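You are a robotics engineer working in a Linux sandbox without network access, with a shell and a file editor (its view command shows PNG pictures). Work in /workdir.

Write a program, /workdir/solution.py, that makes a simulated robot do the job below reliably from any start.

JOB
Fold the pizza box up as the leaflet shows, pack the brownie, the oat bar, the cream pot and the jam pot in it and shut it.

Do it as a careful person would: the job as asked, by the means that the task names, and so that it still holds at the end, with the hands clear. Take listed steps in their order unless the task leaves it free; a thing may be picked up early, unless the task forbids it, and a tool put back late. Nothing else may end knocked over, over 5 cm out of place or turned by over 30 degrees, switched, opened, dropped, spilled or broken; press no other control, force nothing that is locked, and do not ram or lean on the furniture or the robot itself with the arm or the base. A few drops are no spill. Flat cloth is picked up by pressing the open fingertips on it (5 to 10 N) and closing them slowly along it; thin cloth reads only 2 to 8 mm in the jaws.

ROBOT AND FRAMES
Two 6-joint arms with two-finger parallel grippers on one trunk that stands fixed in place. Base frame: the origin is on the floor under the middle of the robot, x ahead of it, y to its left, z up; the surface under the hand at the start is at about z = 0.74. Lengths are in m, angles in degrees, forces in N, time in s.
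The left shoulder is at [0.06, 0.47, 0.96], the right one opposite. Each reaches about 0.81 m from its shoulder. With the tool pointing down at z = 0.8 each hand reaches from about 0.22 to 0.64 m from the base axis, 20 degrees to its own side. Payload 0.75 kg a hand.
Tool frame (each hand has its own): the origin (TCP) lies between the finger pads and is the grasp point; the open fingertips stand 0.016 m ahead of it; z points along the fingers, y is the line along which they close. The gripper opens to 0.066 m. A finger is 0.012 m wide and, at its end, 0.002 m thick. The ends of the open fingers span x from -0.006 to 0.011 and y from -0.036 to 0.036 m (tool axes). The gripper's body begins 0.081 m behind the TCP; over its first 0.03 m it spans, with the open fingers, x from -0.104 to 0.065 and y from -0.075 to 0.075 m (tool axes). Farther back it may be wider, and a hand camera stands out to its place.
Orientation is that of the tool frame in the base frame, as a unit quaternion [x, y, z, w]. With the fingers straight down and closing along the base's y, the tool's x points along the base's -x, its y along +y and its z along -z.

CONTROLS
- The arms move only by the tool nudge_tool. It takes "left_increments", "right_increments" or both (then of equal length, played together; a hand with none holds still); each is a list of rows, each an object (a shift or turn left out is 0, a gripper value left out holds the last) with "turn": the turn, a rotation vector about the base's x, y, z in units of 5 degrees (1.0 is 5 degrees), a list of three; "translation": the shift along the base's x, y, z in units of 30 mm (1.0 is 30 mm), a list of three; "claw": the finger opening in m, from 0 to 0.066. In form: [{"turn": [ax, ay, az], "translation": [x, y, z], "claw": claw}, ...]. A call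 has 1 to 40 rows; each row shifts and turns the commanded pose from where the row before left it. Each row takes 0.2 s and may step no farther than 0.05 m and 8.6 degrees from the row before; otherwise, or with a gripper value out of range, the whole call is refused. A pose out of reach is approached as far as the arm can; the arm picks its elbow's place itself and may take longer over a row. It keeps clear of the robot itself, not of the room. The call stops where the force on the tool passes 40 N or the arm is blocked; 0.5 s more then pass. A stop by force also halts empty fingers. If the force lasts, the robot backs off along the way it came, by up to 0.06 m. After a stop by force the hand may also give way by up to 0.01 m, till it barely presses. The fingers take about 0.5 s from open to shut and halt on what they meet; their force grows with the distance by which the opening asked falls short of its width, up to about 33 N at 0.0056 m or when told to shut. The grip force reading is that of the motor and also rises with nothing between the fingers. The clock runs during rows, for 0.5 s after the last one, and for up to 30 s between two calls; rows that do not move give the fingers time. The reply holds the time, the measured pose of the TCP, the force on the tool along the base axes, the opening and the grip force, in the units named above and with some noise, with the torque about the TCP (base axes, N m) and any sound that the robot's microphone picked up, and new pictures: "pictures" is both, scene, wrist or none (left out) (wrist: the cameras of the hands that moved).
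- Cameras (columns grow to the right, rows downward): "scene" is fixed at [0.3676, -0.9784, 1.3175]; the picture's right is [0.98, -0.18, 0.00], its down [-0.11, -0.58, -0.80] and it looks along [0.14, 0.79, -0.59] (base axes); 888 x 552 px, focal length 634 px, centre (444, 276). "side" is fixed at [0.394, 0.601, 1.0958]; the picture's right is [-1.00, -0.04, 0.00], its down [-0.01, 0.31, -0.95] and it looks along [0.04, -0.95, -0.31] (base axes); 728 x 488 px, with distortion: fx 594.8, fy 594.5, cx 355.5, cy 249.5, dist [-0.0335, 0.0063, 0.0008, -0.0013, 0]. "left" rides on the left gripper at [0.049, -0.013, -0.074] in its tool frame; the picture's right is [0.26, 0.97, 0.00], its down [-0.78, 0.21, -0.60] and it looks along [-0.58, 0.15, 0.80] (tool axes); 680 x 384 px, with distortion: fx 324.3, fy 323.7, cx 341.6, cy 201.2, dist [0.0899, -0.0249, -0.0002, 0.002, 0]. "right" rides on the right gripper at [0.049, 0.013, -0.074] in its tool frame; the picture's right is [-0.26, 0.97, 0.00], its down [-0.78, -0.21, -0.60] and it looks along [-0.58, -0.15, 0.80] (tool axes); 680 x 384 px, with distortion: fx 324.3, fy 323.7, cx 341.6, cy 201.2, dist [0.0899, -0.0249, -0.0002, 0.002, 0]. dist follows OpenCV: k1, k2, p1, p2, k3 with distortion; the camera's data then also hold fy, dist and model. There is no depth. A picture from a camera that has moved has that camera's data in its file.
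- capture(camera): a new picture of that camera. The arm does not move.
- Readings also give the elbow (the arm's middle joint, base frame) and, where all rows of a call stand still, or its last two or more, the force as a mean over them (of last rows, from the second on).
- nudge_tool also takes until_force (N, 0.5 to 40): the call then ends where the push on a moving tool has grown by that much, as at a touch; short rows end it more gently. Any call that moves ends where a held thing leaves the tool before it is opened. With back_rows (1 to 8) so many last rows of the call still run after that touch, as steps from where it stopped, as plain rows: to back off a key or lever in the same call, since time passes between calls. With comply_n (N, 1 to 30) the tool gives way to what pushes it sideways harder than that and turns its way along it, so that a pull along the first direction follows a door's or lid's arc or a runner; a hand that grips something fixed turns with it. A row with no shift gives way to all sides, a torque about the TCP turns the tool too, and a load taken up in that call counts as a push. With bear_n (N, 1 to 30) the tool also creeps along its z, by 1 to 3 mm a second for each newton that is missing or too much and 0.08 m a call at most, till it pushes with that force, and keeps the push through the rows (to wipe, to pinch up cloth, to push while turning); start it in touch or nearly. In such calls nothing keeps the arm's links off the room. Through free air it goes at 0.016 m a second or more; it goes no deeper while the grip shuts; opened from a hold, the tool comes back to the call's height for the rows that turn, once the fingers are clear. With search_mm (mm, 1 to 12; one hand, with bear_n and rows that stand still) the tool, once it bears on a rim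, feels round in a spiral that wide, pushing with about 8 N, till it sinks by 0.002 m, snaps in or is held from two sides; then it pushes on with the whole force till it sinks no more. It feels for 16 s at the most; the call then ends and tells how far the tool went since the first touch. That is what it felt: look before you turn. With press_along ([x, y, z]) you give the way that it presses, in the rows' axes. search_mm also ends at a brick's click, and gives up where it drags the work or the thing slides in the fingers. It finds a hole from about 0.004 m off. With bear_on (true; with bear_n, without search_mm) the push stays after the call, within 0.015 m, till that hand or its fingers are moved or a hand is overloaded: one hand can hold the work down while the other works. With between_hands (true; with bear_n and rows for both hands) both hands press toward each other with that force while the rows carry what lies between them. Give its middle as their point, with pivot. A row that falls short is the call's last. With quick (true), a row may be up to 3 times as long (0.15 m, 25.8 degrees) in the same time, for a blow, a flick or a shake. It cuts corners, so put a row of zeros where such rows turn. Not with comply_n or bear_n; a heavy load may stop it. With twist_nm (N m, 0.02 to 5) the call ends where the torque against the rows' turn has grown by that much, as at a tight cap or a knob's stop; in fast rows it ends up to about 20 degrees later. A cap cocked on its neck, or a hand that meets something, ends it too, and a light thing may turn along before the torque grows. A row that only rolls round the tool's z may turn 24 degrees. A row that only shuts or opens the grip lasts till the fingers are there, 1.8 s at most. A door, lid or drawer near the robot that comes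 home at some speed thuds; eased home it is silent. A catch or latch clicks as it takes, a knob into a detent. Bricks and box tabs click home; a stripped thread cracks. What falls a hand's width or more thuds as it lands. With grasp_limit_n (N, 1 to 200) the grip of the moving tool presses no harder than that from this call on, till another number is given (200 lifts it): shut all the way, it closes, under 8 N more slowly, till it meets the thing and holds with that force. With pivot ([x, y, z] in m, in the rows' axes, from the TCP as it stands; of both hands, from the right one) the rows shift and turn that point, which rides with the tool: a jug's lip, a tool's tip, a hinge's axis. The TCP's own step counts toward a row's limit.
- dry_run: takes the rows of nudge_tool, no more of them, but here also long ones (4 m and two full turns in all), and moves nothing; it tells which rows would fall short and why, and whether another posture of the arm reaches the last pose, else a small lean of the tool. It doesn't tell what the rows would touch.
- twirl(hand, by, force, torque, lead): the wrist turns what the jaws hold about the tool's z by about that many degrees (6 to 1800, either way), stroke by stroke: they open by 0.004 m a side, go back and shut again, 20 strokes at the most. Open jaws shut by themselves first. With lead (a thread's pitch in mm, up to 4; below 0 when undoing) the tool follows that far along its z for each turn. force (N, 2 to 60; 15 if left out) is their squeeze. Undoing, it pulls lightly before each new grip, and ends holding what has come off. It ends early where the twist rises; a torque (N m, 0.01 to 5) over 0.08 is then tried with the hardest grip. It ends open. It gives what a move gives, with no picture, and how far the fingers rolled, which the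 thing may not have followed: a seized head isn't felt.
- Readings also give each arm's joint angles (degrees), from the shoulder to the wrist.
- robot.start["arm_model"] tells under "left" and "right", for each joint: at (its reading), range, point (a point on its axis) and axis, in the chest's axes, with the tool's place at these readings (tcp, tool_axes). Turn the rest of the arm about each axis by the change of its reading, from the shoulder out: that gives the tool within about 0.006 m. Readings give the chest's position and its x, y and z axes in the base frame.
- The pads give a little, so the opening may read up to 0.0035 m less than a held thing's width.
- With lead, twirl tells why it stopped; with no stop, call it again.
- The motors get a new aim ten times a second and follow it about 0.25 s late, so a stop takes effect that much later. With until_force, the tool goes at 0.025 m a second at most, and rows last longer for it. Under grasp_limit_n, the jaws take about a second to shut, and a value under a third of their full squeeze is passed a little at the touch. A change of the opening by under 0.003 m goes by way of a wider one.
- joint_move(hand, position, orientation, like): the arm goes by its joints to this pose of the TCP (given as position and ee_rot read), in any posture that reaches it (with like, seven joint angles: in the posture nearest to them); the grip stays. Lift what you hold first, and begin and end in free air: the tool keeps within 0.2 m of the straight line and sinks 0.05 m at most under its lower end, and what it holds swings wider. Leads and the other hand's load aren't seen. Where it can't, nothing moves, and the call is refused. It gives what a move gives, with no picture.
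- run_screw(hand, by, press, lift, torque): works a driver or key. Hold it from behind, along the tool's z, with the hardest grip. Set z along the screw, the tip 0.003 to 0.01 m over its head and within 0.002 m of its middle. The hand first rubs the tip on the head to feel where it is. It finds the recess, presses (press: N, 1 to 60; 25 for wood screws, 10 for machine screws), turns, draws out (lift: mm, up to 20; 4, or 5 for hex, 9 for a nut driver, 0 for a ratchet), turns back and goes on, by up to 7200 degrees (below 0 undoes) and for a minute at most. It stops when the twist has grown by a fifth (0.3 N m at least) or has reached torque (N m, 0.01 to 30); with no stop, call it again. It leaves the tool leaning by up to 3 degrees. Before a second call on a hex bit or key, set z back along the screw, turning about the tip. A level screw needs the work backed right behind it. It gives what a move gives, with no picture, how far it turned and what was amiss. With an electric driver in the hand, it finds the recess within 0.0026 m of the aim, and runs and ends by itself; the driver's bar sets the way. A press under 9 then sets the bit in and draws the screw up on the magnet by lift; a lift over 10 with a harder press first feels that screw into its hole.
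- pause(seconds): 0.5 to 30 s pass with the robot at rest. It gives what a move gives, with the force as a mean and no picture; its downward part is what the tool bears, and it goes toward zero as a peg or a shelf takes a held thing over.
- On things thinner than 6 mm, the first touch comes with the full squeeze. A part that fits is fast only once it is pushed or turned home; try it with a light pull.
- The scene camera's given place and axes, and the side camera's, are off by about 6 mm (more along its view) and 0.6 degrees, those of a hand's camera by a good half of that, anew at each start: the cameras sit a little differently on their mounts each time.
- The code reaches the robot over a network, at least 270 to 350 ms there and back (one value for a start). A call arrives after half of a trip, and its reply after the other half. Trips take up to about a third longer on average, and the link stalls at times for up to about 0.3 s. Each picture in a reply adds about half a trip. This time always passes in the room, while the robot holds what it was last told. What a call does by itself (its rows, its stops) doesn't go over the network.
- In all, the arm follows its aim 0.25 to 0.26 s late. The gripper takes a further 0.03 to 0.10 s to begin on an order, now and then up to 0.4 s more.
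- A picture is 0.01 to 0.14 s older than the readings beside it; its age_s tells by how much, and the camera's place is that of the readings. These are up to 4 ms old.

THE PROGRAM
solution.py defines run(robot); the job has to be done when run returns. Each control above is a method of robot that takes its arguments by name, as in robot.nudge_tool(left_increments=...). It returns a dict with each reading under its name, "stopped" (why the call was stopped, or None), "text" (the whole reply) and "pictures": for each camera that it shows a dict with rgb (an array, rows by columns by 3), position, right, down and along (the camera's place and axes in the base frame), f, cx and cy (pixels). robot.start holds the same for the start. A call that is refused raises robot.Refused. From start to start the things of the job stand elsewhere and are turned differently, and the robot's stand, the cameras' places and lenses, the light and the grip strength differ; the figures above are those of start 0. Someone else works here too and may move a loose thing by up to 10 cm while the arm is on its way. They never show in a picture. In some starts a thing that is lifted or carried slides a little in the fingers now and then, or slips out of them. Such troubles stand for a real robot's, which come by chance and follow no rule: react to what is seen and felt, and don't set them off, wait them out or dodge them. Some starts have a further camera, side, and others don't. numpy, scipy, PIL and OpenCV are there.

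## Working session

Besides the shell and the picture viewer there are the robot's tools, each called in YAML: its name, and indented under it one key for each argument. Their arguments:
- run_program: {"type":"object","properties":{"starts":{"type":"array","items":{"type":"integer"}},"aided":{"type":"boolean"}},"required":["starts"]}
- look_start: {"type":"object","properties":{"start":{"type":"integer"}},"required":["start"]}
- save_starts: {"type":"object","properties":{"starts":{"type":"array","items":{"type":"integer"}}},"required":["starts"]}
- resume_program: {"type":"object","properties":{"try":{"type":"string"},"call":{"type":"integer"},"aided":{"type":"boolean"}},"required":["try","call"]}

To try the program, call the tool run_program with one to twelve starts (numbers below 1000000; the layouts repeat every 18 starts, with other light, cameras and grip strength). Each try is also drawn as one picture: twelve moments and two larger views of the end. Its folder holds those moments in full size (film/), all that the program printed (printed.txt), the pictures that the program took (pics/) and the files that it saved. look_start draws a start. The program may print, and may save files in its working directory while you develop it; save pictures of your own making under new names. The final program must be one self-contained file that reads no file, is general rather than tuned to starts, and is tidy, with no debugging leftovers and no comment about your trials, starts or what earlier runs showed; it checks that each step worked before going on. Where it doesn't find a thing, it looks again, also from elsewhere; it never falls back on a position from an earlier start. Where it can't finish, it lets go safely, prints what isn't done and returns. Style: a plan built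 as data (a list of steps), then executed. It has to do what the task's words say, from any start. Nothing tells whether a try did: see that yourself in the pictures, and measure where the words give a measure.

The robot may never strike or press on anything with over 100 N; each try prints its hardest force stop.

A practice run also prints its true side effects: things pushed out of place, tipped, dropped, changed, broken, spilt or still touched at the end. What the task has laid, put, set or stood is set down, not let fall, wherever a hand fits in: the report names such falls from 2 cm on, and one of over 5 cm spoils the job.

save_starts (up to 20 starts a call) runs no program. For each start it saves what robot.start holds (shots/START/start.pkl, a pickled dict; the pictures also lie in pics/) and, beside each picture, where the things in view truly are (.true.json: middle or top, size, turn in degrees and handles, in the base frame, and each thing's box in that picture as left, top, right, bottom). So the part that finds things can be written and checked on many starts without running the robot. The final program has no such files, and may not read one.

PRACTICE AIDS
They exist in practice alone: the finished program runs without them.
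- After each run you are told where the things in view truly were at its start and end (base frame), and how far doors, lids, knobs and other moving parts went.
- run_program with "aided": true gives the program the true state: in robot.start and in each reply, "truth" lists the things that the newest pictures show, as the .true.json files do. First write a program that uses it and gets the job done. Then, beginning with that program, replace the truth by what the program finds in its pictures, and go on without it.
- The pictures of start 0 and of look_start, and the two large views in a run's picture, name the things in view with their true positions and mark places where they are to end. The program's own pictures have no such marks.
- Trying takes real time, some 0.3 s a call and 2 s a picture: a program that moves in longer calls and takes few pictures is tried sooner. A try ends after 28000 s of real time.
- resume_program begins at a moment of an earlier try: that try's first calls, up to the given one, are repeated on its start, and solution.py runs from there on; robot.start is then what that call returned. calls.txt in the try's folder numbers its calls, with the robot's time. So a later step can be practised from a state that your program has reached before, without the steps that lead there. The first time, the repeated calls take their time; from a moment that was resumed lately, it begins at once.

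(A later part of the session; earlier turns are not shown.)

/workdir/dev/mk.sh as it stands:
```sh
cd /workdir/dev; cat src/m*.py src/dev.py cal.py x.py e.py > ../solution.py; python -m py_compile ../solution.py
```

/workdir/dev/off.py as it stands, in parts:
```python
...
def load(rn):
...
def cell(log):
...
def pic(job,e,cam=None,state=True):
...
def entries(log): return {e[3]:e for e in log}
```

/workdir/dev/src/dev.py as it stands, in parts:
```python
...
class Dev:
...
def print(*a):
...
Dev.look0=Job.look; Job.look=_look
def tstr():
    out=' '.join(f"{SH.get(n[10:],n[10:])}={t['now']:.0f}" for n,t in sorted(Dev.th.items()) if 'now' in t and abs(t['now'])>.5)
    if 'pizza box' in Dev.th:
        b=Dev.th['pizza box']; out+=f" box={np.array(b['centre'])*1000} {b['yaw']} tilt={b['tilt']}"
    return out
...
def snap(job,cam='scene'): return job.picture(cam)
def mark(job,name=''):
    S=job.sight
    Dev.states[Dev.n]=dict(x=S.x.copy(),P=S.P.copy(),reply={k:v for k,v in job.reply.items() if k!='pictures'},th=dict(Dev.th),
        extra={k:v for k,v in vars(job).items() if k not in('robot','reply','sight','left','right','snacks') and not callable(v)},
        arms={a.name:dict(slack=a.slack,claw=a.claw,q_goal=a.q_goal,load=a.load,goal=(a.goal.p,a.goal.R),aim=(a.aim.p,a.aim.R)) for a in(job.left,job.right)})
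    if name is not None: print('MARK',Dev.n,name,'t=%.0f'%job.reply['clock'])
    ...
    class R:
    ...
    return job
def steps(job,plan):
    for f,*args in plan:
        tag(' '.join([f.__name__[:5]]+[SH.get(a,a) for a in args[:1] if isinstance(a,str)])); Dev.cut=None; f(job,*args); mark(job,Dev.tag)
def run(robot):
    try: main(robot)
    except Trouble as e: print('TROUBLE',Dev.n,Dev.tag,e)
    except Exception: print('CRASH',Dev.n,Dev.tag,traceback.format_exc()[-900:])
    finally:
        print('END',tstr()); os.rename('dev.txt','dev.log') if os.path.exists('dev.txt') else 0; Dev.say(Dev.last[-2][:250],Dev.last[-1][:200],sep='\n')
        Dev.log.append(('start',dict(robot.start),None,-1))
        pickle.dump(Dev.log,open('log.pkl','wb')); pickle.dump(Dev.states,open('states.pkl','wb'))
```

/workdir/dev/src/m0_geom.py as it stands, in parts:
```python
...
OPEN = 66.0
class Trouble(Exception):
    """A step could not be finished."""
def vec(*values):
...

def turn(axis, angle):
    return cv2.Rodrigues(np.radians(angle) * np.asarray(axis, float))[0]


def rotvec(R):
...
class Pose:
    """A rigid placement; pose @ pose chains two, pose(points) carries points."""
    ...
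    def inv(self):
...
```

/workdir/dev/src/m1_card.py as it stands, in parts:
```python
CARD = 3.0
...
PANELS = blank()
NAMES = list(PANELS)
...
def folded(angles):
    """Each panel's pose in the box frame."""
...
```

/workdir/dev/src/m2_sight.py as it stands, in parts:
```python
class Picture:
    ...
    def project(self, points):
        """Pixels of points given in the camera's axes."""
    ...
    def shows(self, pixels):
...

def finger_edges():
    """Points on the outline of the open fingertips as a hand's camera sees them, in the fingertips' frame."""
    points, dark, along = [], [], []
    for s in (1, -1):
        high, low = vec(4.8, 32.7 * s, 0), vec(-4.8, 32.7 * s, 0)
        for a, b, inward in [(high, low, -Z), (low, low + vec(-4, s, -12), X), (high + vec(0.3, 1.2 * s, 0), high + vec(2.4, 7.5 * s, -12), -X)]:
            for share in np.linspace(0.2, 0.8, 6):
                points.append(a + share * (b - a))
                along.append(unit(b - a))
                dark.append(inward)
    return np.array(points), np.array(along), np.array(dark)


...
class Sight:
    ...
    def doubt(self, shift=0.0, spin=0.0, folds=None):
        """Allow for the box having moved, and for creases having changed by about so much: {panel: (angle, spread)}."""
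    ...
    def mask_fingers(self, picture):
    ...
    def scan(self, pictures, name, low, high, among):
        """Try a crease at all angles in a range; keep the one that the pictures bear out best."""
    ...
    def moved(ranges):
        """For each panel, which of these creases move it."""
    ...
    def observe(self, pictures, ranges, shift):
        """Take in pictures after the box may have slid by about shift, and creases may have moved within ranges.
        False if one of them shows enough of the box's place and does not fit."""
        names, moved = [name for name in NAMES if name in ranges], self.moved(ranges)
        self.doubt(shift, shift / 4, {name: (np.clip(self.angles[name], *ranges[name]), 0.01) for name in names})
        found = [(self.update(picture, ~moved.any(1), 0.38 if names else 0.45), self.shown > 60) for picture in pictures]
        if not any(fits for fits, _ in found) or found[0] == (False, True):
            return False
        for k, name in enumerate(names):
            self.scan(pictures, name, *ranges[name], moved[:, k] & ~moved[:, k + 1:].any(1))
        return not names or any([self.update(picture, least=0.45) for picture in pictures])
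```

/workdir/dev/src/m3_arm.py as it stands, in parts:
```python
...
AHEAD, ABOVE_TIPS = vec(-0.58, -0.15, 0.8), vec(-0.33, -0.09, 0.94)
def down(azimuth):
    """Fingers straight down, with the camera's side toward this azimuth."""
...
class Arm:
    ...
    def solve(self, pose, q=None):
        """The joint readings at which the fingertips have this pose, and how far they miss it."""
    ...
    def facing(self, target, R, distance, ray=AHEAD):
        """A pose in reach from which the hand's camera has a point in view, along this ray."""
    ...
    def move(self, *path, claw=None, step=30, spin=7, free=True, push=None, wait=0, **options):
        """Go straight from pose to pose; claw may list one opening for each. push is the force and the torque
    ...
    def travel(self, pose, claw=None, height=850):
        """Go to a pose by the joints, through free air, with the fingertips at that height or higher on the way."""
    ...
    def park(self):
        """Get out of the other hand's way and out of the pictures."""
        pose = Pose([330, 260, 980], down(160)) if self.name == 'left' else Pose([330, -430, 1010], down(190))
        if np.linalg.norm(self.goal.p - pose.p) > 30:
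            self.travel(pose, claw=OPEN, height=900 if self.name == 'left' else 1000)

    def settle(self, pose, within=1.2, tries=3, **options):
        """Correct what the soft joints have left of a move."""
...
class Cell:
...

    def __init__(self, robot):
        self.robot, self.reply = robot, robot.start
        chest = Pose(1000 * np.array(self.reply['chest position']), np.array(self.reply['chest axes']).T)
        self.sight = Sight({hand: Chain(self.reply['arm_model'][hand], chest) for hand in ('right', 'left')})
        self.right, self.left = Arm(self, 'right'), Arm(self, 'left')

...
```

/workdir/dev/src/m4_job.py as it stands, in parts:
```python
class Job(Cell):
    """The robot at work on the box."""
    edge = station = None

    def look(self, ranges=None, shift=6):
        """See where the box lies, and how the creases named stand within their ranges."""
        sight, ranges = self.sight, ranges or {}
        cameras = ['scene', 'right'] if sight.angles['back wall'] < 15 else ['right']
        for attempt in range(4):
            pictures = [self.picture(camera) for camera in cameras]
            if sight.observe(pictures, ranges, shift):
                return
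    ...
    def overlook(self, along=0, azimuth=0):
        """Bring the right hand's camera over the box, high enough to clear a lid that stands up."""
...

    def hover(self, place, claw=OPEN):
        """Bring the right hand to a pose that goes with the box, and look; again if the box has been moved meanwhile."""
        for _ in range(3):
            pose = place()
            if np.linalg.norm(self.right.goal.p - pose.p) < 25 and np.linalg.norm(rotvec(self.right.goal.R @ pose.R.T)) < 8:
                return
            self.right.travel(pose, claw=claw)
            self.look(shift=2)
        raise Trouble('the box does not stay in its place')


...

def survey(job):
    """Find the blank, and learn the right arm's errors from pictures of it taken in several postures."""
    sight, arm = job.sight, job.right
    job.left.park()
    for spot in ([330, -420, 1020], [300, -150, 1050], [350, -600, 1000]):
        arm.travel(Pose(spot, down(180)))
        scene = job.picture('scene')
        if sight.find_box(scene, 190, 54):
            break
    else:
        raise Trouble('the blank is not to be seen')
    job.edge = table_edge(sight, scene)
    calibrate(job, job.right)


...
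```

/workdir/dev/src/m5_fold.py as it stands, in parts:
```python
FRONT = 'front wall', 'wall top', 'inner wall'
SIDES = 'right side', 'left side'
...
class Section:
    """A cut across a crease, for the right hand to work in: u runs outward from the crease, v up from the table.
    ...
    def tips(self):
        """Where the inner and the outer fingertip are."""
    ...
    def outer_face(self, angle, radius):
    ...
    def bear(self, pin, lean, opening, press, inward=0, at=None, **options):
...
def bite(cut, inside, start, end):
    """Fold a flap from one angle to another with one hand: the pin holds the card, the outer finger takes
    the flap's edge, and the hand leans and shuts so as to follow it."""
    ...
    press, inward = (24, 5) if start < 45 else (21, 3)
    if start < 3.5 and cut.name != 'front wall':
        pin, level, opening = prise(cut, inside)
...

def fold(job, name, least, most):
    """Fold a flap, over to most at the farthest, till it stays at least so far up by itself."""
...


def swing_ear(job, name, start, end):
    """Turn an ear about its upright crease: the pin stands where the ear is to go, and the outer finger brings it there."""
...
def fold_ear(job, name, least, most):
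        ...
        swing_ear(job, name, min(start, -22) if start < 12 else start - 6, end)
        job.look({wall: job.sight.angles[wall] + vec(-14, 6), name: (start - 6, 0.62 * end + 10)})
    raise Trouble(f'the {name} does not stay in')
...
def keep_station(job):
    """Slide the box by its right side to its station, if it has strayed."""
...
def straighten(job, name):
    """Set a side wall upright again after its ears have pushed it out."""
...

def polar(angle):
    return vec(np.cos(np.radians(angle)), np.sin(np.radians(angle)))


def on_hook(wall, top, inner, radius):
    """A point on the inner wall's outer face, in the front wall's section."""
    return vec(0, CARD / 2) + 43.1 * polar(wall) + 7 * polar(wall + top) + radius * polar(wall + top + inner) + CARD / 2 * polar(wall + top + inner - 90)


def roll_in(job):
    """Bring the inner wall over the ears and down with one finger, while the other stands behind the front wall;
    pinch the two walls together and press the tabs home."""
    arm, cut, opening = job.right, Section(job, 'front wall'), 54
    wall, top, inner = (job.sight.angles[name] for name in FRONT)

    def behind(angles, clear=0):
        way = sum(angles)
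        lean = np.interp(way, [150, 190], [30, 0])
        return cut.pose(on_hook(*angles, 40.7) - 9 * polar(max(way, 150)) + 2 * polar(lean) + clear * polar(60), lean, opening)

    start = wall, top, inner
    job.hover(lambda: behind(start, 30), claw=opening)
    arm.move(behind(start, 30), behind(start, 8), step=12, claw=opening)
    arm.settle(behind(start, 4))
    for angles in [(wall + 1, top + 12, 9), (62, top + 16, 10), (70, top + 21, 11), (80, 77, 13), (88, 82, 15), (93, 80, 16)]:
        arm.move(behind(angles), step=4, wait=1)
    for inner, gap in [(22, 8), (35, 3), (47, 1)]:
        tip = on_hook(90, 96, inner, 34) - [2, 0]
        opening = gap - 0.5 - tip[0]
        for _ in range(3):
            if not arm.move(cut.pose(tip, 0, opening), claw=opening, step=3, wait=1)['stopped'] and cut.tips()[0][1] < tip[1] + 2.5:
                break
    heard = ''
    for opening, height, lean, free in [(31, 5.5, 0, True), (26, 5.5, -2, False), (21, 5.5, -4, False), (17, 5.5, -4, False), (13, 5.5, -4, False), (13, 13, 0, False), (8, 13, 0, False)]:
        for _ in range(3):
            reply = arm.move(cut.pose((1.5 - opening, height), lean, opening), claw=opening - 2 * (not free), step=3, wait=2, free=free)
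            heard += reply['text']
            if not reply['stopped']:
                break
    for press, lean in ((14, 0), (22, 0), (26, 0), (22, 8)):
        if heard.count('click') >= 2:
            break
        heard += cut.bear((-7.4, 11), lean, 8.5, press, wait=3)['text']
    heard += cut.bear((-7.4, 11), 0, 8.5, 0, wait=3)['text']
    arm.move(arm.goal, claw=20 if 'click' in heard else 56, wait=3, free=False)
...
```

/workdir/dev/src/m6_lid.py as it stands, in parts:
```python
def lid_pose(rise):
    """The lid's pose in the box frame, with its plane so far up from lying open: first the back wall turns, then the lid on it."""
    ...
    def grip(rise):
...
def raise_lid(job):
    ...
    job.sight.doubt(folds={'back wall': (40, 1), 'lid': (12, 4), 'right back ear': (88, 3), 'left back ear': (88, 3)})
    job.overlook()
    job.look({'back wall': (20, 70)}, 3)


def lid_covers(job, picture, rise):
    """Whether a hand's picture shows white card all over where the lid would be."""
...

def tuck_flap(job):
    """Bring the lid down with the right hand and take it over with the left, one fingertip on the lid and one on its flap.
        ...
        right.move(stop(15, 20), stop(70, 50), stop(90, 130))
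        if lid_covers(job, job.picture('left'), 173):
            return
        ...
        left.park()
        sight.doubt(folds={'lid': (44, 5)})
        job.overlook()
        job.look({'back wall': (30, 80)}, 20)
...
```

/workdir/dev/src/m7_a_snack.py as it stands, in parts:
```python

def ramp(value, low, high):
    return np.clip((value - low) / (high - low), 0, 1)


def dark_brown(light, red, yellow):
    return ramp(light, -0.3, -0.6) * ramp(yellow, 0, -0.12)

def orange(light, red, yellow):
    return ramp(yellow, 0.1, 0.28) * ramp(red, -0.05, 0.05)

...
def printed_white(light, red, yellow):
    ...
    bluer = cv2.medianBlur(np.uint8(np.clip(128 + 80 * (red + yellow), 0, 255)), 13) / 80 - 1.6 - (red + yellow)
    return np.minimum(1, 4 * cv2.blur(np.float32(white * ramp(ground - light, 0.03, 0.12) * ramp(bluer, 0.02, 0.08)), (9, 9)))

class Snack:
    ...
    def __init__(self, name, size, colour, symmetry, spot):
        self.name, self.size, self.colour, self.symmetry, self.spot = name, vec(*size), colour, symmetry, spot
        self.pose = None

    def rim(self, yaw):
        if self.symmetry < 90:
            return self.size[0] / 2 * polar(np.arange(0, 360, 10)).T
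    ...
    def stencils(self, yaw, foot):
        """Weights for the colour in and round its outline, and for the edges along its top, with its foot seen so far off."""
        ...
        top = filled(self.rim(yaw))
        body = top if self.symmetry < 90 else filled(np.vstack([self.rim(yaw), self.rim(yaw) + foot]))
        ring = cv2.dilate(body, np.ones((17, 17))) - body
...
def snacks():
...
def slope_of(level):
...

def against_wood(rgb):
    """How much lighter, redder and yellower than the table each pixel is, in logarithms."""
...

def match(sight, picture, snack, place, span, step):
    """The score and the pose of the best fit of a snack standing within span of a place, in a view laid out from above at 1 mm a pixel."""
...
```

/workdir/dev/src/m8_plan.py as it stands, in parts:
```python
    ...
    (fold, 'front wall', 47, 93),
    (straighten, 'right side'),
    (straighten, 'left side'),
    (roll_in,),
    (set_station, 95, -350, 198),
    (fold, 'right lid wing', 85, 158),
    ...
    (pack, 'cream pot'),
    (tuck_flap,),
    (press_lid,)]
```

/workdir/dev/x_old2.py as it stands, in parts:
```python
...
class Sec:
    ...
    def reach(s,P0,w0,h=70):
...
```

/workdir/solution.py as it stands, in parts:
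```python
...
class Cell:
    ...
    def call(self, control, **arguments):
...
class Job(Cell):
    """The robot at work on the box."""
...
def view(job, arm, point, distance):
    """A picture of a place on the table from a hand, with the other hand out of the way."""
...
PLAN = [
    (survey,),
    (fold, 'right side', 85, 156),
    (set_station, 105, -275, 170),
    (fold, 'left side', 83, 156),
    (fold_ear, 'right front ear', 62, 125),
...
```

```bash
cd /workdir/dev; python - <<'EOF'
f='src/m7_a_snack.py'; s=open(f).read()
s=s.replace("return ramp(light, -0.3, -0.6) * ramp(yellow, 0, -0.12)","return ramp(light, -0.3, -0.6) * ramp(yellow, 0, -0.12) * np.interp(cv2.blur(red - 0.7 * yellow, (3, 3)), [0, 0.07, 0.3, 0.4], [0, 1, 1, 0])")
s=s.replace("ramp(yellow, 0.1, 0.28)","ramp(yellow, 0.09, 0.22)")
s=s.replace("4 * cv2.blur(np.float32(white * ramp(ground - light, 0.03, 0.12) * ramp(bluer, 0.02, 0.08)), (9, 9))","12 * cv2.blur(np.float32(white * ramp(ground - light, 0.03, 0.12) * ramp(bluer, 0.02, 0.08)), (13, 13))")
open(f,'w').write(s)
EOF
sed -i 's/<30\]/<42]/; s/>=30\]/>=42]/' t21.py; python t21.py; python - <<'EOF'
import pickle,numpy as np
np.set_printoptions(precision=1,suppress=True)
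for r in pickle.load(open('/workdir/dev/snk.pkl','rb')):
    if r[0] in('076','077') and r[3]>.9 and r[8]<215 and r[6]>.3: print(r[0],r[1],r[2],r[4],'%.0f'%r[5],'%.2f'%r[6],'%.0f'%r[8],end=' ; ')
EOF
```

```text
brownie good 53 scores [0.48, 0.5, 0.7, 0.77] bad 15 [('077', 716, 0.09, np.float64(0.0)), ('076', 715, 0.09, np.float64(0.0)), ('076', 713, 0.08, np.float64(0.2)), ('077', 757, 0.07, np.float64(0.2)), ('076', 740, 0.07, np.float64(0.0))] missed []
   low [('076', 737, 0.48, [0.4699999988079071, 0.5099999904632568], np.float64(1.0)), ('077', 735, 0.48, [0.47999998927116394, 0.5099999904632568], np.float64(1.0)), ('077', 777, 0.5, [0.49000000953674316, 0.5199999809265137], np.float64(1.0))] yaw err [3.  5.8 8. ]
oat bar good 58 scores [0.42, 0.52, 0.6, 0.66] bad 10 [('076', 671, 0.23, np.float64(0.0)), ('_start1', 24, 0.14, np.float64(0.2)), ('_start1', 18, 0.13, np.float64(0.2)), ('_start1', 16, 0.02, np.float64(0.0)), ('_start0', 16, 0.0, np.float64(0.0))] missed []
   low [('_start6', 22, 0.42, [0.41999998688697815, 0.5], np.float64(1.0)), ('start14', 14, 0.5, [0.3700000047683716, 0.8500000238418579], np.float64(1.0)), ('076', 737, 0.54, [0.4399999976158142, 0.7300000190734863], np.float64(1.0))] yaw err [2. 5. 6.]
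jam pot good 50 scores [0.67, 0.94, 1.24, 1.3] bad 18 [('076', 671, 0.41, np.float64(0.0)), ('_start0', 16, 0.02, np.float64(0.0)), ('_start1', 20, 0.02, np.float64(0.1)), ('_start2', 24, 0.0, np.float64(0.0)), ('_start4', 18, 0.0, np.float64(0.0))] missed []
   low [('start14', 14, 0.67, [0.5799999833106995, 0.6600000262260437], np.float64(1.0)), ('_start1', 14, 0.88, [0.6399999856948853, 0.8700000047683716], np.float64(1.0)), ('_start0', 22, 1.0, [0.7400000095367432, 0.8500000238418579], np.float64(1.0))] yaw err [0. 0. 0.]
cream pot good 39 scores [0.33, 0.57, 0.64, 0.66] bad 29 [('_start6', 16, 0.23, np.float64(0.0)), ('_start9', 18, 0.23, np.float64(0.1)), ('_start6', 18, 0.21, np.float64(0.2)), ('_start0', 16, 0.19, np.float64(0.0)), ('_start0', 22, 0.16, np.float64(0.4))] missed []
   low [('_start0', 14, 0.33, [0.3199999928474426, 0.5400000214576721], np.float64(1.0)), ('_start3', 21, 0.56, [0.5299999713897705, 0.5699999928474426], np.float64(1.0)), ('_start1', 16, 0.58, [0.4099999964237213, 0.9300000071525574], np.float64(1.0))] yaw err [0. 0. 0.]
076 634 brownie [ 6.9 -0.1] 4 0.89 147 ; 076 653 brownie [3.6 2.2] 1 0.66 141 ; 076 653 jam pot [ 5.6 -2.8] 0 1.25 141 ; 076 656 brownie [ 1.9 -5.1] 1 0.74 166 ; 076 656 oat bar [ 1.9 -6.1] -1 0.67 166 ; 076 671 brownie [ 5.9 -6.3] 0 0.73 165 ; 076 693 brownie [0.5 3.7] 4 0.63 123 ; 076 696 oat bar [ 6.6 -4.7] 0 0.77 169 ; 076 713 oat bar [ 2.7 -6. ] -2 0.65 163 ; 076 713 jam pot [ 4.7 -2. ] 0 1.21 163 ; 076 715 jam pot [ 5. -2.] 0 1.33 165 ; 076 737 brownie [-2.2  4.6] 6 0.48 134 ; 076 737 oat bar [  0.8 -11.4] -2 0.54 134 ; 076 737 jam pot [ 4.8 -1.4] -0 1.36 134 ; 076 740 cream pot [ 6.6 -3.4] 0 0.61 208 ; 076 765 oat bar [ 0.  -9.1] 0 0.64 161 ; 077 716 jam pot [ 5.2 -2.3] 0 1.32 165 ; 077 735 brownie [-0.7  3.3] 4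 0.48 153 ; 077 735 oat bar [ 0.3 -7.7] 0 0.63 153 ; 077 735 jam pot [ 4.3 -1.7] -0 1.42 153 ; 077 738 jam pot [ 5.7 -3.3] -0 1.38 162 ; 077 738 cream pot [ 6.7 -2.3] 0 0.74 162 ; 077 757 jam pot [ 3.6 -3.4] -0 1.42 165 ; 077 760 cream pot [ 7.4 -2.4] 0 0.74 168 ; 077 777 brownie [-0.3  3.5] 4 0.50 157 ; 077 777 oat bar [-0.3 -7.5] 0 0.61 157 ; 077 777 cream pot [ 4.7 -1.5] -0 0.79 157 ; 077 780 cream pot [ 5.  -3.8] -0 0.78 163 ; 077 800 brownie [ 3.8 -6.4] -2 0.70 166 ; 077 800 cream pot [ 3.8 -4.4] -0 0.75 166 ; 
```

```bash
cd /workdir/dev; head -22 ../runs/079_start2/dev.log | cut -c1-200; python t17.py 079_start2 24 48 'right side'; echo; python t17.py 079_start0 24 48 'right side'; for s in 0 1 3 4 6 9 14; do echo "== $s"; grep -E "fold (RS|LS|WT)" ../runs/079_start$s/dev.log | grep -E "see" | awk '{print $2,$4,$5}' | tr '\n' ';'; echo; done
```

```text
MARK 11 surve t=30
edge 252
38 fold RS r in[-15.3   2.2] out[47.1  1.5] F=[1. 2. 2.] slid=-7 q4=-4,41 w=62.4 g=1 stopped in row 2 (right hand): the force on the tool passed its limit at 40 N (t  
  see 48 fold RS  RS=5/0 RFE=-2/0 RBE=-7/0 box=[ 483. -305.  146.] e=[-6.1  4.5] t=88
  see 63 fold RS  RS=4/1 RFE=-1/0 RBE=-3/0 box=[ 481. -305.  146.] e=[-5.7  4.6] t=115
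  see 77 fold RS  RS=4/0 RFE=-2/0 RBE=-3/0 box=[ 479. -307.  146.] e=[-6.   4.1] t=141
  see 91 fold RS  RS=4/0 RFE=-2/0 RBE=-3/0 box=[ 477. -307.  146.] e=[-5.6  4.3] t=167
  see 104 fold RS  RS=5/0 RFE=-2/0 RBE=-7/0 box=[ 476. -307.  146.] e=[-6.3  4.1] t=191
  see 117 fold RS  RS=4/0 RFE=-2/0 RBE=-3/0 box=[ 474. -307.  146.] e=[-6.   4.6] t=215
  see 131 fold RS  RS=4/0 RFE=-2/0 RBE=-3/0 box=[ 472. -307.  147.] e=[-6.1  4.6] t=241
  see 144 fold RS  RS=5/1 RFE=-2/0 RBE=-7/0 box=[ 470. -308.  147.] e=[-6.1  4.5] t=266
TROUBLE 144 fold RS the right side does not stay up
END RS=1 box=[ 476. -312.  741.] 146.0 tilt=0
25 nudge 0 [-51.7 271.7] [ -4.6 272.1] [-3. -4.  0.] w=66.0 g=0  
26 nudge 8 [-22.8  82.1] [43.2 82.3] [-2. -2.  3.] w=66.0 g=0  
29 nudge 7 [-16.3  17.6] [49.5 12.9] [-0. -2.  2.] w=66.0 g=0  
30 nudge 2 [-16.4   9.9] [49.4  4.8] [0. 3. 2.] w=66.0 g=0  
31 nudge 2 [-16.   10.7] [49.9  6. ] [2. 5. 2.] w=66.0 g=0  
32 nudge 2 [-17.9   5.9] [47.9  1. ] [1. 3. 3.] w=66.0 g=0  
33 nudge 3 [-18.4   3.9] [47.1 -1.1] [-1. -0. 14.] w=65.7 g=0  
34 nudge 2 [-18.2   2. ] [47.8  0.6] [-0. -1. 20.] w=66.0 g=0  
35 nudge 3 [-17.6   2.1] [47.7 -1.2] [-5. -8. 30.] w=65.4 g=0  
36 nudge 6 [-15.3   1.6] [46.6 -1.5] [ 6.  4. 26.] w=62.0 g=5  
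37 nudge 1 [-14.9   1.8] [44.6  1. ] [ 3.  3. 24.] w=59.5 g=7  
38 nudge 3 [-14.8   2.1] [47.6  1.4] [1. 2. 2.] w=62.4 g=1 ): the force on the tool passed its limit  
39 nudge 2 [-17.1   2. ] [48.2 -1.3] [-5. -7. 28.] w=65.3 g=0  
40 nudge 4 [-14.3   1.7] [46.  -1.2] [ 9.  1. 26.] w=60.3 g=9  
41 nudge 3 [-14.1   1.8] [45.   8.8] [ 9.  4. 27.] w=59.5 g=9  
42 nudge 5 [-13.7   2.5] [33.5 23. ] [ 9.  5. 26.] w=51.5 g=0  
43 nudge 7 [-13.9   3.2] [22.  33.2] [ 6.  5. 26.] w=46.8 g=0  
44 pause 0 [-13.9   3.2] [21.6 33. ] [ 7.  4. 25.] w=46.3 g=0  
45 nudge 5 [-14.    3.2] [28.8 39.6] [-4. -3. 19.] w=56.2 g=0  
46 nudge 10 [-24.7  79.1] [40.8 79.9] [-4. -8. -2.] w=65.5 g=0  

25 nudge 0 [ -2.4 269.9] [ 21.2 269.8] [-3. -2.  1.] w=65.9 g=0  
26 nudge 15 [-22.2  83.5] [43.7 84.7] [-1. -0.  4.] w=65.9 g=0  
29 nudge 7 [-17.3  17.7] [48.4 12.7] [-1. -1.  3.] w=65.9 g=0  
30 nudge 2 [-18.8  10.9] [46.9  5.9] [4. 5. 3.] w=65.9 g=0  
31 nudge 2 [-17.4   5.3] [48.3  0.2] [-2. -2.  3.] w=65.9 g=0  
32 nudge 3 [-16.7   4.9] [48.6 -0.2] [-4. -3. 23.] w=65.5 g=0  
33 nudge 2 [-16.4   2.5] [49.5  1.4] [ 3.  2. 20.] w=65.9 g=0  
34 nudge 3 [-16.2   2.6] [49.3 -0.3] [-7. -7. 28.] w=65.5 g=0  
35 nudge 6 [-13.4   2.3] [45.7  0.1] [ 7.  4. 29.] w=59.2 g=7  
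36 nudge 1 [-13.1   2.4] [45.7  2.3] [ 8.  4. 26.] w=58.8 g=7  
37 nudge 3 [-13.7   2.4] [49.2  2.2] [-3. -5. 29.] w=62.9 g=0  
38 nudge 2 [-14.    2.1] [48.9 -0.5] [-2. -5. 29.] w=62.9 g=0  
39 nudge 4 [-13.5   2.2] [45.2 -0.2] [13.  5. 28.] w=58.8 g=9  
40 nudge 3 [-13.8   2.4] [44.2  9.7] [13.  5. 25.] w=58.5 g=7  
41 nudge 5 [-14.2   3. ] [36.8 25.8] [15.  6. 29.] w=55.9 g=6  
42 nudge 7 [-14.3   3.9] [24.3 37.4] [17.  9. 31.] w=51.1 g=2  
43 pause 0 [-14.6   3.9] [23.9 37.4] [15.  6. 31.] w=51.1 g=2  
44 nudge 5 [-16.    4.4] [28.1 43.8] [-4. -2.  8.] w=59.2 g=0 ): the force on the tool passed its limit  
45 nudge 10 [-25.7  82.1] [39.8 82.5] [-5. -6. -2.] w=65.5 g=0  
48 nudge 7 [-24.7  20.7] [40.8 19.3] [-0. -1.  3.] w=65.5 g=0  
== 0
47 RS RS=32/32;61 RS RS=77/77;75 RS RS=86/86;106 LS LS=26/26;119 LS LS=80/81;130 LS RS=85/85;147 LS LS=84/85;323 WT WT=20/20;337 WT WT=60/64;
== 1
47 RS RS=32/32;60 RS RS=77/78;74 RS RS=85/86;107 LS LS=26/26;120 LS LS=79/79;133 LS RS=84/84;150 LS LS=85/85;327 WT WT=22/20;341 WT WT=36/37;355 WT WT=60/61;
== 3
48 RS RS=31/32;62 RS RS=78/79;75 RS RS=86/86;88 LS RFE=5/-11;107 LS RFE=5/-11;120 LS RFE=4/-11;133 LS RFE=4/-11;328 WT WT=20/20;343 WT WT=34/40;357 WT WT=60/66;
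== 4
47 RS RS=30/32;61 RS RS=78/79;74 RS RS=86/88;87 LS RFE=5/-12;106 LS RFE=5/-12;120 LS RFE=5/-12;134 LS RFE=5/-12;313 WT WT=17/13;328 WT WT=28/25;341 WT WT=62/57;
== 6
47 RS RS=31/31;61 RS RS=77/78;74 RS RS=85/86;86 LS RFE=0/-9;105 LS RFE=0/-9;117 LS RFE=0/-9;130 LS RFE=0/-9;308 WT WT=22/20;322 WT WT=56/57;
== 9
49 RS RS=4/0;63 RS RS=1/0;84 RS RS=30/31;98 RS RS=70/70;112 RS RS=86/87;123 LS RBE=4/-12;141 LS RBE=3/-12;156 LS RBE=3/-12;169 LS RBE=3/-12;350 WT WT=17/19;364 WT WT=14/22;379 WT WT=32/38;392 WT WT=61/65;
== 14
46 RS RS=27/28;59 RS RS=48/48;72 RS RS=85/86;83 LS RFE=1/-10;103 LS RFE=1/-10;116 LS RFE=2/-10;130 LS RFE=2/-10;
```

```bash
cd /workdir/dev; python - <<'EOF'
import re
def sub(f,a,b,n=1):
    s=open(f).read(); assert s.count(a)>=1,(f,a); open(f,'w').write(s.replace(a,b) if n==0 else s.replace(a,b,n))
# geometry helpers
sub('src/m0_geom.py','def turn(axis, angle):','''def polar(angle):
    return vec(np.cos(np.radians(angle)), np.sin(np.radians(angle)))


def ramp(value, low, high):
    return np.clip((value - low) / (high - low), 0, 1)


def turn(axis, angle):''')
sub('src/m7_a_snack.py','''def ramp(value, low, high):
    return np.clip((value - low) / (high - low), 0, 1)


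''','')
sub('src/m3_arm.py','Pose([330, 260, 980], down(160))','Pose([370, 520, 980], down(180))')
sub('src/m2_sight.py','''        for k, name in enumerate(names):
            self.scan(pictures, name, *ranges[name], moved[:, k] & ~moved[:, k + 1:].any(1))
''','''        for k, name in enumerate(names):
            self.scan(pictures, name, *ranges[name], moved[:, k] & ~moved[:, k + 1:].any(1))
''')
s=open('src/m5_fold.py').read()
i=s.index('def fold(job, name'); j=s.index('def swing_ear')
s=s[:i]+'''def see_bent(job, name, start, end, others):
    """See where a crease has come to rest after being bent from start to end; others are the ranges of creases that moved with it."""
    rest = max(start, 0.62 * (end - 13.5) + 3)
    job.sight.doubt(folds={name: (rest, 1)})
    job.look({name: (start - 6, rest + 17), **others}, 10)
    if start > 0 and job.sight.angles[name] < start - 2:
        job.look({name: (-2, start + 6)}, 2)


def fold(job, name, least, most):
    """Fold a flap, over to most at the farthest, till it stays at least so far up by itself."""
    sight = job.sight
    for _ in range(9):
        if sight.angles[name] >= least:
            return
        keep_station(job)
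        cut = Section(job, name)
        job.hover(lambda: cut.pose((-25, 85), 0, OPEN))
        start = sight.angles[name] * (sight.angles[name] > 9)
        u, v = cut.outer_face(start, cut.length)
        inside = 4.5 if name == 'front wall' and start < 12 else min(22 if start < 12 else 46, 60.5 - u + 0.087 * v)
        rolled = start + 42 * (1 + min(inside, 18) / cut.length) + 4
        end = min(most, rolled if rolled < 80 else 130 if inside < 30 else 180)
        bite(cut, inside, start, end)
        if name in SIDES and end > 100:
            sight.doubt(folds={ear: (-9, 4) for ear in NAMES if PANELS[ear].parent == name})
        if name == 'wall top':
            sight.doubt(folds={'inner wall': (2, 2)})
        see_bent(job, name, start, end, {side: (70, 90) for side in SIDES if name == 'front wall'})
    raise Trouble(f'the {name} does not stay up')


'''+s[j:]
s=s.replace("job.look({wall: job.sight.angles[wall] + vec(-14, 6), name: (start - 6, 0.62 * end + 10)})","see_bent(job, name, start, end, {wall: np.clip(job.sight.angles[wall] + vec(-10, 9), 70, 91)})")
s=s.replace("if start < 3.5 and cut.name","if start == 0 and cut.name")
i=s.index('\n\ndef polar(')
s=s[:i]+'''
def on_hook(wall, top, inner, radius):
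    """A point on the inner wall's outer face, in the front wall's section."""
    return vec(0, CARD / 2) + 43.1 * polar(wall) + 7 * polar(wall + top) + radius * polar(wall + top + inner) + CARD / 2 * polar(wall + top + inner - 90)


def roll_over(cut):
    """Bring the inner wall over the ears with the inner finger, till the outer one can come down behind the front wall."""
    job, arm, opening = cut.job, cut.arm, 58
    start = wall, top, inner = [job.sight.angles[name] for name in FRONT]

    def behind(angles, clear=0):
        way = sum(angles)
        lean = np.interp(way, [150, 178, 189], [30, 0, -12])
        return cut.pose(on_hook(*angles, 40.7) - 9 * polar(max(way, 150)) + 2 * polar(lean) + clear * polar(60), lean, opening)

    job.hover(lambda: behind(start, 30), claw=opening)
    arm.move(behind(start, 30), behind(start, 8), step=12, claw=opening)
    arm.settle(behind(start, 4))
    for angles in [(wall + 1, top + 12, 9), (62, top + 16, 10), (70, 80, 11), (80, 80, 13), (88, 82, 15), (91, 82, 16)]:
        if sum(angles) > sum(start):
            arm.move(behind(angles), step=4, wait=1)


def roll_down(cut):
    """With the outer finger behind the front wall, lead the inner wall down, pinch the two together and press the tabs home."""
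    arm = cut.arm
    for inner, lean in [(3, -12), (13, -9), (23, -6), (35, -3), (47, 0)]:
        tip = on_hook(90, 96, inner, 33) - [2, 0]
        opening = (0.5 - tip[0]) / np.cos(np.radians(lean))
        for _ in range(3):
            if not arm.move(cut.pose(tip, lean, opening), claw=opening, step=3, wait=2)['stopped'] and cut.tips()[0][1] < tip[1] + 2.5:
                break
    for opening, height, lean in [(31, 5.5, 0), (26, 5.5, -2), (21, 5.5, -4), (17, 5.5, -4), (13, 5.5, -4), (13, 13, 0), (8, 13, 0)]:
        for _ in range(3):
            free = opening > 30
            if not arm.move(cut.pose((1.5 - opening, height), lean, opening), claw=opening - 2 * (not free), step=3, wait=2, free=free)['stopped']:
                break
    for press in (14, 22, 0):
        cut.bear((-7.4, 11), 0, 8.5, press, wait=3)
    arm.move(arm.goal, claw=20, wait=3, free=False)
    arm.move(arm.goal + 60 * Z, cut.pose((-25, 85), 0, OPEN), claw=[20, OPEN], step=12)


def lock_front(job):
    """Roll the front wall over the ears and lock its tabs in the floor. Left unlocked, it would lean out over the table."""
    sight = job.sight
    for _ in range(4):
        for side in SIDES:
            straighten(job, side)
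        cut = Section(job, 'front wall')
        roll_over(cut)
        roll_down(cut)
        sight.doubt(folds={'front wall': (89.5, 0.5), 'wall top': (81, 1), 'inner wall': (99, 1), 'right front ear': (88, 2), 'left front ear': (88, 2)})
        leaning = folded({**sight.angles, 'front wall': 55})['front wall'](np.mgrid[-70:71:7, -130:-115:3, 3:4].reshape(3, -1).T)
        if card_share(job, job.picture('right'), leaning) < 0.4:
            job.look({side: (84, 94) for side in SIDES})
            return
        sight.doubt(folds={'front wall': (50, 1), 'wall top': (55, 1), 'inner wall': (12, 1), 'right front ear': (84, 2), 'left front ear': (84, 2)})
        job.look({'front wall': (35, 75), 'wall top': (25, 75), 'inner wall': (-2, 70)}, 10)
        keep_station(job)
    raise Trouble('the tabs do not stay in their slots')
'''
open('src/m5_fold.py','w').write(s)
s=open('src/m6_lid.py').read()
i=s.index('def lid_covers'); j=s.index('def tuck_flap')
s=s[:i]+s[j:]
s=s.replace("if lid_covers(job, job.picture('left'), 173):","if card_share(job, job.picture('left'), lid_pose(173)(np.mgrid[-70:71:7, 150:300:7, 0:1].reshape(3, -1).T)) > 0.7:")
open('src/m6_lid.py','w').write(s)
sub('src/m4_job.py','def survey(job):','''def card_share(job, picture, points):
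    """At what share of these points, given in the box frame, a picture shows white card."""
    job.sight.mask_fingers(picture)
    pixels = picture.project((job.sight.eye(picture).inv() @ job.sight.box)(points))
    u, v = pixels[picture.shows(pixels)].astype(int).T
    light, _, yellow = against_wood(picture.rgb)[v, u].T
    return np.mean((light > -0.7) & (yellow < -0.17)) if len(u) else 0


def survey(job):''')
s=open('src/m7_a_snack.py').read()
i=s.index('def against_wood'); j=s.index('def match(')
aw=s[i:j]; s=s[:i]+'''def match(sight, picture, snack, near, span, turns):
    """The score and the pose of the best fit of a snack standing within span of a pose, in a view laid out from above at 1 mm a pixel."""
    eye, centre = sight.eye(picture), near.p + snack.size[2] * Z
    ys, xs = np.mgrid[-span - 65:span + 66, -span - 65:span + 66]
    pixels = picture.project(eye.inv()(centre + np.dstack([xs, ys, 0 * xs])))
    seen = np.float32(picture.shows(pixels))
    shades = cv2.split(cv2.remap(against_wood(picture.rgb), np.float32(pixels), None, cv2.INTER_LINEAR))
    colour = snack.colour(*shades) * seen
    slopes = [weight * slope_of(shade) for weight, shade in zip((1, 2, 2), shades)]
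    edges = seen * sum(slope ** 2 for slope in slopes) / (sum(np.abs(slope) ** 2 for slope in slopes) + 0.02 ** 2)
    foot = (eye.p - centre)[:2] * snack.size[2] / (eye.p - near.p)[2]
    fits = []
    for yaw in rotvec(near.R)[2] + (vec(0) if snack.round else turns):
        area, rim = snack.stencils(yaw, foot)
        inside, along, across = (cv2.matchTemplate(np.float32(a), np.float32(b), cv2.TM_CCORR) for a, b in ((colour, area), (edges.real, rim.real), (edges.imag, rim.imag)))
        _, best, _, (u, v) = cv2.minMaxLoc(np.maximum(inside, 0) * (0.5 + np.maximum(along + across, 0)))
        fits.append((best, u - span, v - span, yaw))
    best, x, y, yaw = max(fits)
    return best, Pose(near.p + [x, y, 0], turn(Z, yaw))


def spot(sight, picture, snack, near, span):
    """Where a picture shows a snack standing within span of a pose; None if it does not."""
    sight.mask_fingers(picture)
    _, pose = match(sight, picture, snack, near, span, np.arange(0, snack.symmetry, 15) - snack.symmetry / 2)
    score, pose = match(sight, picture, snack, pose, 12, np.arange(-12, 13, 2))
    snack.score = score
    return pose if score > 0.3 else None
'''
s=s.replace("if self.symmetry < 90:","if self.round:").replace("top if self.symmetry < 90 else","top if self.round else").replace("        self.pose = None\n","        self.round, self.pose = symmetry < 90, None\n")
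open('src/m7_a_snack.py','w').write(s)
sub('src/m2_sight.py','def finger_edges():',aw+'def finger_edges():')
sub('src/m8_plan.py',"""    (straighten, 'right side'),
    (straighten, 'left side'),
    (roll_in,),
""","    (lock_front,),\n")
sub('src/m8_plan.py',"    (tuck_flap,),","    (check_packing,),\n    (tuck_flap,),")
sub('src/m4_job.py','''    edge = station = None
''','''
    def __init__(self, robot):
        super().__init__(robot)
        self.snacks, self.edge, self.station = snacks(), None, None
''')
EOF
cat > src/m7_pack.py <<'EOF'


TRAY = 5


def grip_at(place, azimuth, tilt):
    """The pose that holds a snack standing at this place, with the hand leaning toward its camera's side."""
    return Pose(place + 7 * Z, turn(Z, azimuth) @ turn(Y, tilt) @ down(0))


def backed_off(grip):
    """The pose from which a hand's camera has what it is to grip in full view."""
    return grip @ Pose(-75 * Z)


def in_box(job, snack):
    return np.abs(job.sight.box.inv()(snack.pose.p)[:2]).max() < 70


def opening_for(job, snack):
    return min(OPEN, snack.size[1] + 10) if in_box(job, snack) else OPEN


def room(job, snack, grip):
    """How far the open fingers would stay from the other snacks and from the box's walls."""
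    def fingers(height):
        return grip([(0, side * (opening_for(job, snack) / 2 + 2 + 0.5 * height), -height) for side in (1, -1)])

    beyond = np.abs(job.sight.box.inv()(fingers(36))[:, :2]).max(1) - 88
    gaps = [(np.abs(other.pose.inv()(fingers(15))) - other.size / 2)[:, :2].max(1) for other in job.snacks.values() if other.pose and other is not snack]
    return np.min([-beyond if in_box(job, snack) else beyond, *gaps])


def choose_grips(job, arm, snack, place, azimuths, tilts):
    """The most upright poses in which an arm can take a snack and set it down at a place."""
    def strain(pose):
        return abs(arm.solve(pose)[0][5])

    for tilt in tilts:
        takes = [grip_at(snack.pose.p, rotvec(snack.pose.R)[2] + change, tilt) for change in range(0, 360, snack.symmetry)]
        leaves = [grip_at(place, azimuth, tilt) for azimuth in azimuths]
        takes, leaves = ([pose for pose in poses if all(map(arm.reaches, (pose, pose + 60 * Z, backed_off(pose))))] for poses in (takes, leaves))
        if takes and leaves:
            return min(takes, key=lambda pose: strain(pose) - 15 * min(8, room(job, snack, pose))), min(leaves, key=strain)
    return None


def relay(job):
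    """A place on the table that both hands reach."""
    return vec(max(job.edge + 45, 320), -56, job.sight.box.p[2])


def next_move(job, snack):
    """The arm that takes a snack on, its two poses and how high it carries: the right into the box, or the left to the right."""
    box = job.sight.box
    grips = choose_grips(job, job.right, snack, box([*snack.spot[:2], CARD]), job.sight['box'][3] + snack.spot[2] + vec(0, 180), (0, 10))
    if grips:
        return job.right, *grips, 65
    grips = choose_grips(job, job.left, snack, relay(job), (120, 90, 150), (0, 10, 20, 30, 40))
    if grips:
        return job.left, *grips, 45
    raise Trouble(f'the {snack.name} is out of reach')


def search(job, snack):
    """Look for a snack from high up: over its last place, then all over the table. Notes the others that come into view."""
    sight, left, right = job.sight, job.left, job.right
    views = [(left, (470, 130)), (left, (470, 250)), (right, relay(job)[:2]), (right, sight.box.p[:2]), (left, (540, 0)), (left, (380, 60)), (left, (560, 200))]
    if snack.pose:
        views.insert(0, (left if snack.pose.p[1] > -20 else right, snack.pose.p[:2]))
    snack.pose = None
    for arm, place in views:
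        point = vec(*place, sight.box.p[2] + TRAY)
        way = arm.chain.points[0] - point
        job.clear_way(arm)
        arm.travel(arm.facing(point, down(np.degrees(np.arctan2(way[1], way[0]))), 350, ABOVE_TIPS), claw=OPEN, height=950 * (arm is right))
        picture = job.picture(arm.name)
        for other in job.snacks.values():
            other.pose = other.pose or spot(sight, picture, other, Pose(point), 220)
        if snack.pose:
            return
    raise Trouble(f'the {snack.name} is not to be seen')


def see(job, arm, snack):
    """Look for a snack about its last place from where a hand is. False if it had to be looked for from elsewhere."""
    pose = spot(job.sight, job.picture(arm.name), snack, snack.pose, 100)
    if pose:
        snack.pose = pose
    else:
        search(job, snack)
    return bool(pose)


def carry(job, arm, snack, take, leave, clear):
    """Pick a snack up and set it down; give up as soon as it is not in the fingers."""
    def held():
        return snack.size[1] - 14 < arm.width < snack.size[1] + 5

    height = job.sight.box.p[2] + clear
    arm.move(take + 45 * Z, take + 30 * Z, claw=opening_for(job, snack), step=15)
    arm.settle(take + 30 * Z)
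    arm.move(take, step=8)
    arm.settle(take, tries=2)
    arm.move(arm.goal, claw=0, free=False, wait=6, grasp_limit_n=4)
    over, floor = Pose([*leave.p[:2], height], leave.R), leave.p[2] - 7
    for stage in [lambda: arm.move(Pose([*take.p[:2], height], take.R), step=12), lambda: arm.travel(over, height=0), lambda: arm.settle(over, 2),
                  lambda: arm.move(leave + 10 * Z, step=10), lambda: arm.settle(leave + 8 * Z, tries=2),
                  lambda: arm.move(leave, step=3, wait=1), lambda: arm.settle(leave, tries=1)]:
        if not held():
            floor = job.sight.box.p[2] + TRAY
            break
        stage()
    snack.pose = Pose([*arm.pose.p[:2], floor], leave.R @ take.R.T @ snack.pose.R)
    arm.move(arm.goal, claw=min(OPEN, snack.size[1] + 9), free=False, wait=4, grasp_limit_n=200)
    arm.move(arm.goal + 35 * Z, backed_off(arm.goal), claw=[arm.claw, OPEN], step=15)


def packed(job, snack):
    """Whether a snack lies in its spot in the box, or elsewhere in it where the fingers do not get round it."""
    if not in_box(job, snack):
        return False
    astray = np.linalg.norm(job.sight.box.inv()(snack.pose.p)[:2] - snack.spot[:2])
    return astray < 16 or room(job, snack, next_move(job, snack)[1]) < 0


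def pack(job, name):
    """Put a snack in its spot in the box."""
    snack = job.snacks[name]
    if not snack.pose:
        search(job, snack)
    for _ in range(10):
        if packed(job, snack):
            return
        if next_move(job, snack)[0] is job.right:
            job.look_down()
        arm, take, leave, clear = next_move(job, snack)
        job.clear_way(arm)
        arm.travel(backed_off(take), claw=OPEN, height=880)
        before = snack.pose
        if see(job, arm, snack):
            change = before.inv() @ snack.pose
            if np.linalg.norm(change.p) < 20 and np.linalg.norm(rotvec(change.R)) < 15:
                carry(job, arm, snack, snack.pose @ before.inv() @ take, leave, clear)
                see(job, arm, snack)
    raise Trouble(f'the {name} does not get into the box')


def check_packing(job):
    """See that all the snacks are in the box, and pack again any that is not."""
    for name, snack in job.snacks.items():
        job.look_down()
        see(job, job.right, snack)
        pack(job, name)
EOF
python - <<'EOF'
def sub(f,a,b,n=1):
    s=open(f).read(); assert s.count(a)>=1,(f,a); open(f,'w').write(s.replace(a,b) if n==0 else s.replace(a,b,n))
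sub('/workdir/dev/src/m4_job.py','    def hover(self','''    def clear_way(self, arm):
        (self.left if arm is self.right else self.right).park()

    def look_down(self, ranges=None, shift=3):
        self.clear_way(self.right)
        self.overlook()
        self.look(ranges, shift)

    def hover(self''')
f='/workdir/dev/src/m6_lid.py'
sub(f,"""    job.overlook()
    job.look({'back wall': (20, 70)}, 3)""","""    job.overlook()
    job.look({'back wall': (20, 70)}, 3)""")
sub(f,"""        left.park()
        sight.doubt(folds={'lid': (44, 5)})
        job.overlook()
        job.look({'back wall': (30, 80)}, 20)""","""        sight.doubt(folds={'lid': (44, 5)})
        job.look_down({'back wall': (30, 80)}, 20)""")
sub(f,"""        job.overlook()
        job.look({'lid': (40, 100)}, 6)""","""        job.look_down({'lid': (40, 100)}, 6)""")
EOF
grep -n "Dev.loud\|snacks" src/dev.py | cut -c1-150
```

```text
21:    loud=Dev.loud==3 or (Dev.loud and not free and (Dev.loud==2 or 'grasp_limit_n' in kw))
58:        extra={k:v for k,v in vars(job).items() if k not in('robot','reply','sight','left','right','snacks') and not callable(v)},
67:    job=Job(R()); job.sight.x,job.sight.P=st['x'],st['P']; Dev.n=n; Dev.th=st['th']; vars(job).update(st['extra']); job.snacks=snacks()
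```

```bash
cd /workdir/dev; python - <<'EOF'
f='src/dev.py'; s=open(f).read()
s=s.replace("        arms={a.name","        snacks={k:v.pose and (v.pose.p,v.pose.R) for k,v in job.snacks.items()},\n        arms={a.name")
s=s.replace("job.snacks=snacks()\n","job.snacks=snacks()\n    for k,v in st.get('snacks',{}).items(): job.snacks[k].pose=v and Pose(*v)\n")
s=s.replace("def steps(job,plan):\n    for f,*args in plan:\n","def steps(job,plan,loud=()):\n    for f,*args in plan:\n        Dev.loud=3*(f.__name__ in loud)\n")
s=s.replace("def tstr():","""def _spot(sight,picture,snack,near,span):
    pose=Dev.spot0(sight,picture,snack,near,span); t=Dev.th.get(snack.name); e=''
    if t and pose:
        c=1000*np.array(t['centre']); e=f"e={(pose.p-c)[:2]} eyaw={(rotvec(pose.R)[2]-t['yaw']+snack.symmetry/2)%snack.symmetry-snack.symmetry/2:.0f} z={c[2]:.0f} tilt={t['tilt']} inbox={sight.box.inv()(pose.p)[:2].round()}"
    print('  spot',Dev.n,Dev.tag,picture.camera[0],snack.name,span,'%.2f'%snack.score,pose and pose.p.round(),e); return pose
Dev.spot0=spot; spot=_spot
def _carry(job,arm,snack,take,leave,clear):
    print('  carry',Dev.n,arm.name,snack.name,'tilt %.0f'%np.degrees(np.arccos(-take.R[2,2])),'room %.0f'%room(job,snack,take),'t=%.0f'%job.reply['clock']); Dev.carry0(job,arm,snack,take,leave,clear)
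Dev.carry0=carry; carry=_carry
def _share(job,picture,points):
    v=Dev.share0(job,picture,points); print('  share',Dev.n,Dev.tag,'%.2f'%v,tstr()); return v
Dev.share0=card_share; card_share=_share
def tstr():""")
s=s.replace("""    except Exception: print('CRASH',Dev.n,Dev.tag,traceback.format_exc()[-900:])
    finally:
""","""    except Exception: print('CRASH',Dev.n,Dev.tag,traceback.format_exc()[-900:])
    finally:
        snap(Dev.job)
""")
open(f,'w').write(s)
EOF
cat > e.py <<'EOF'


def main(robot):
    job=Job(robot); Dev.th={t['name']:t for t in robot.start['truth']}
    steps(job,PLAN[:1]); print('edge',job.edge)
    steps(job,PLAN[1:],('lock_front','lift_lid','raise_lid','tuck_flap','press_lid','hold_front'))
    job.call('pause',seconds=10)
EOF
sh mk.sh; cat > dry.py <<'EOF'
# offline smoke test of the planning code with a fake robot that follows its rows exactly
from off import *
log=load('077'); E=entries(log); job=cell(log); p=pic(job,E[738]); S=job.sight; job.edge=260
for n,s in job.snacks.items():
    s.pose=Pose([{'brownie':557,'oat bar':535,'jam pot':431,'cream pot':449}[n],{'brownie':90,'oat bar':0,'jam pot':25,'cream pot':113}[n],745],turn(Z,10))
for n,s in job.snacks.items():
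    arm,t,l,c=next_move(job,s); print(n,arm.name,np.degrees(np.arccos(-t.R[2,2])),room(job,s,t),packed(job,s))
for n,s in job.snacks.items():
    s.pose=Pose(relay(job),turn(Z,30)); arm,t,l,c=next_move(job,s); print(n,arm.name,np.degrees(np.arccos(-t.R[2,2])),room(job,s,t))
    s.pose=S.box@Pose([*s.spot[:2],3],turn(Z,s.spot[2])); print(packed(job,s),room(job,s,l))
s=job.snacks['jam pot']; print(spot(S,p,s,Pose(relay(job)),100).p)
print(job.left.solve(Pose([370,520,980],down(180))))
EOF
python dry.py; python -c "
import ast;ast.parse(open('/workdir/solution.py').read())"; python -m pyflakes ../solution.py 2>&1 | head
```

```text
brownie left 19.999999999999993 37.36532923897914 False
python3.13: No module named pyflakesTraceback (most recent call last):
  File "/workdir/dev/dry.py", line 7, in <module>
    arm,t,l,c=next_move(job,s); print(n,arm.name,np.degrees(np.arccos(-t.R[2,2])),room(job,s,t),packed(job,s))
              ~~~~~~~~~^^^^^^^
  File "<string>", line 1445, in next_move
off.Trouble: the oat bar is out of reach
```

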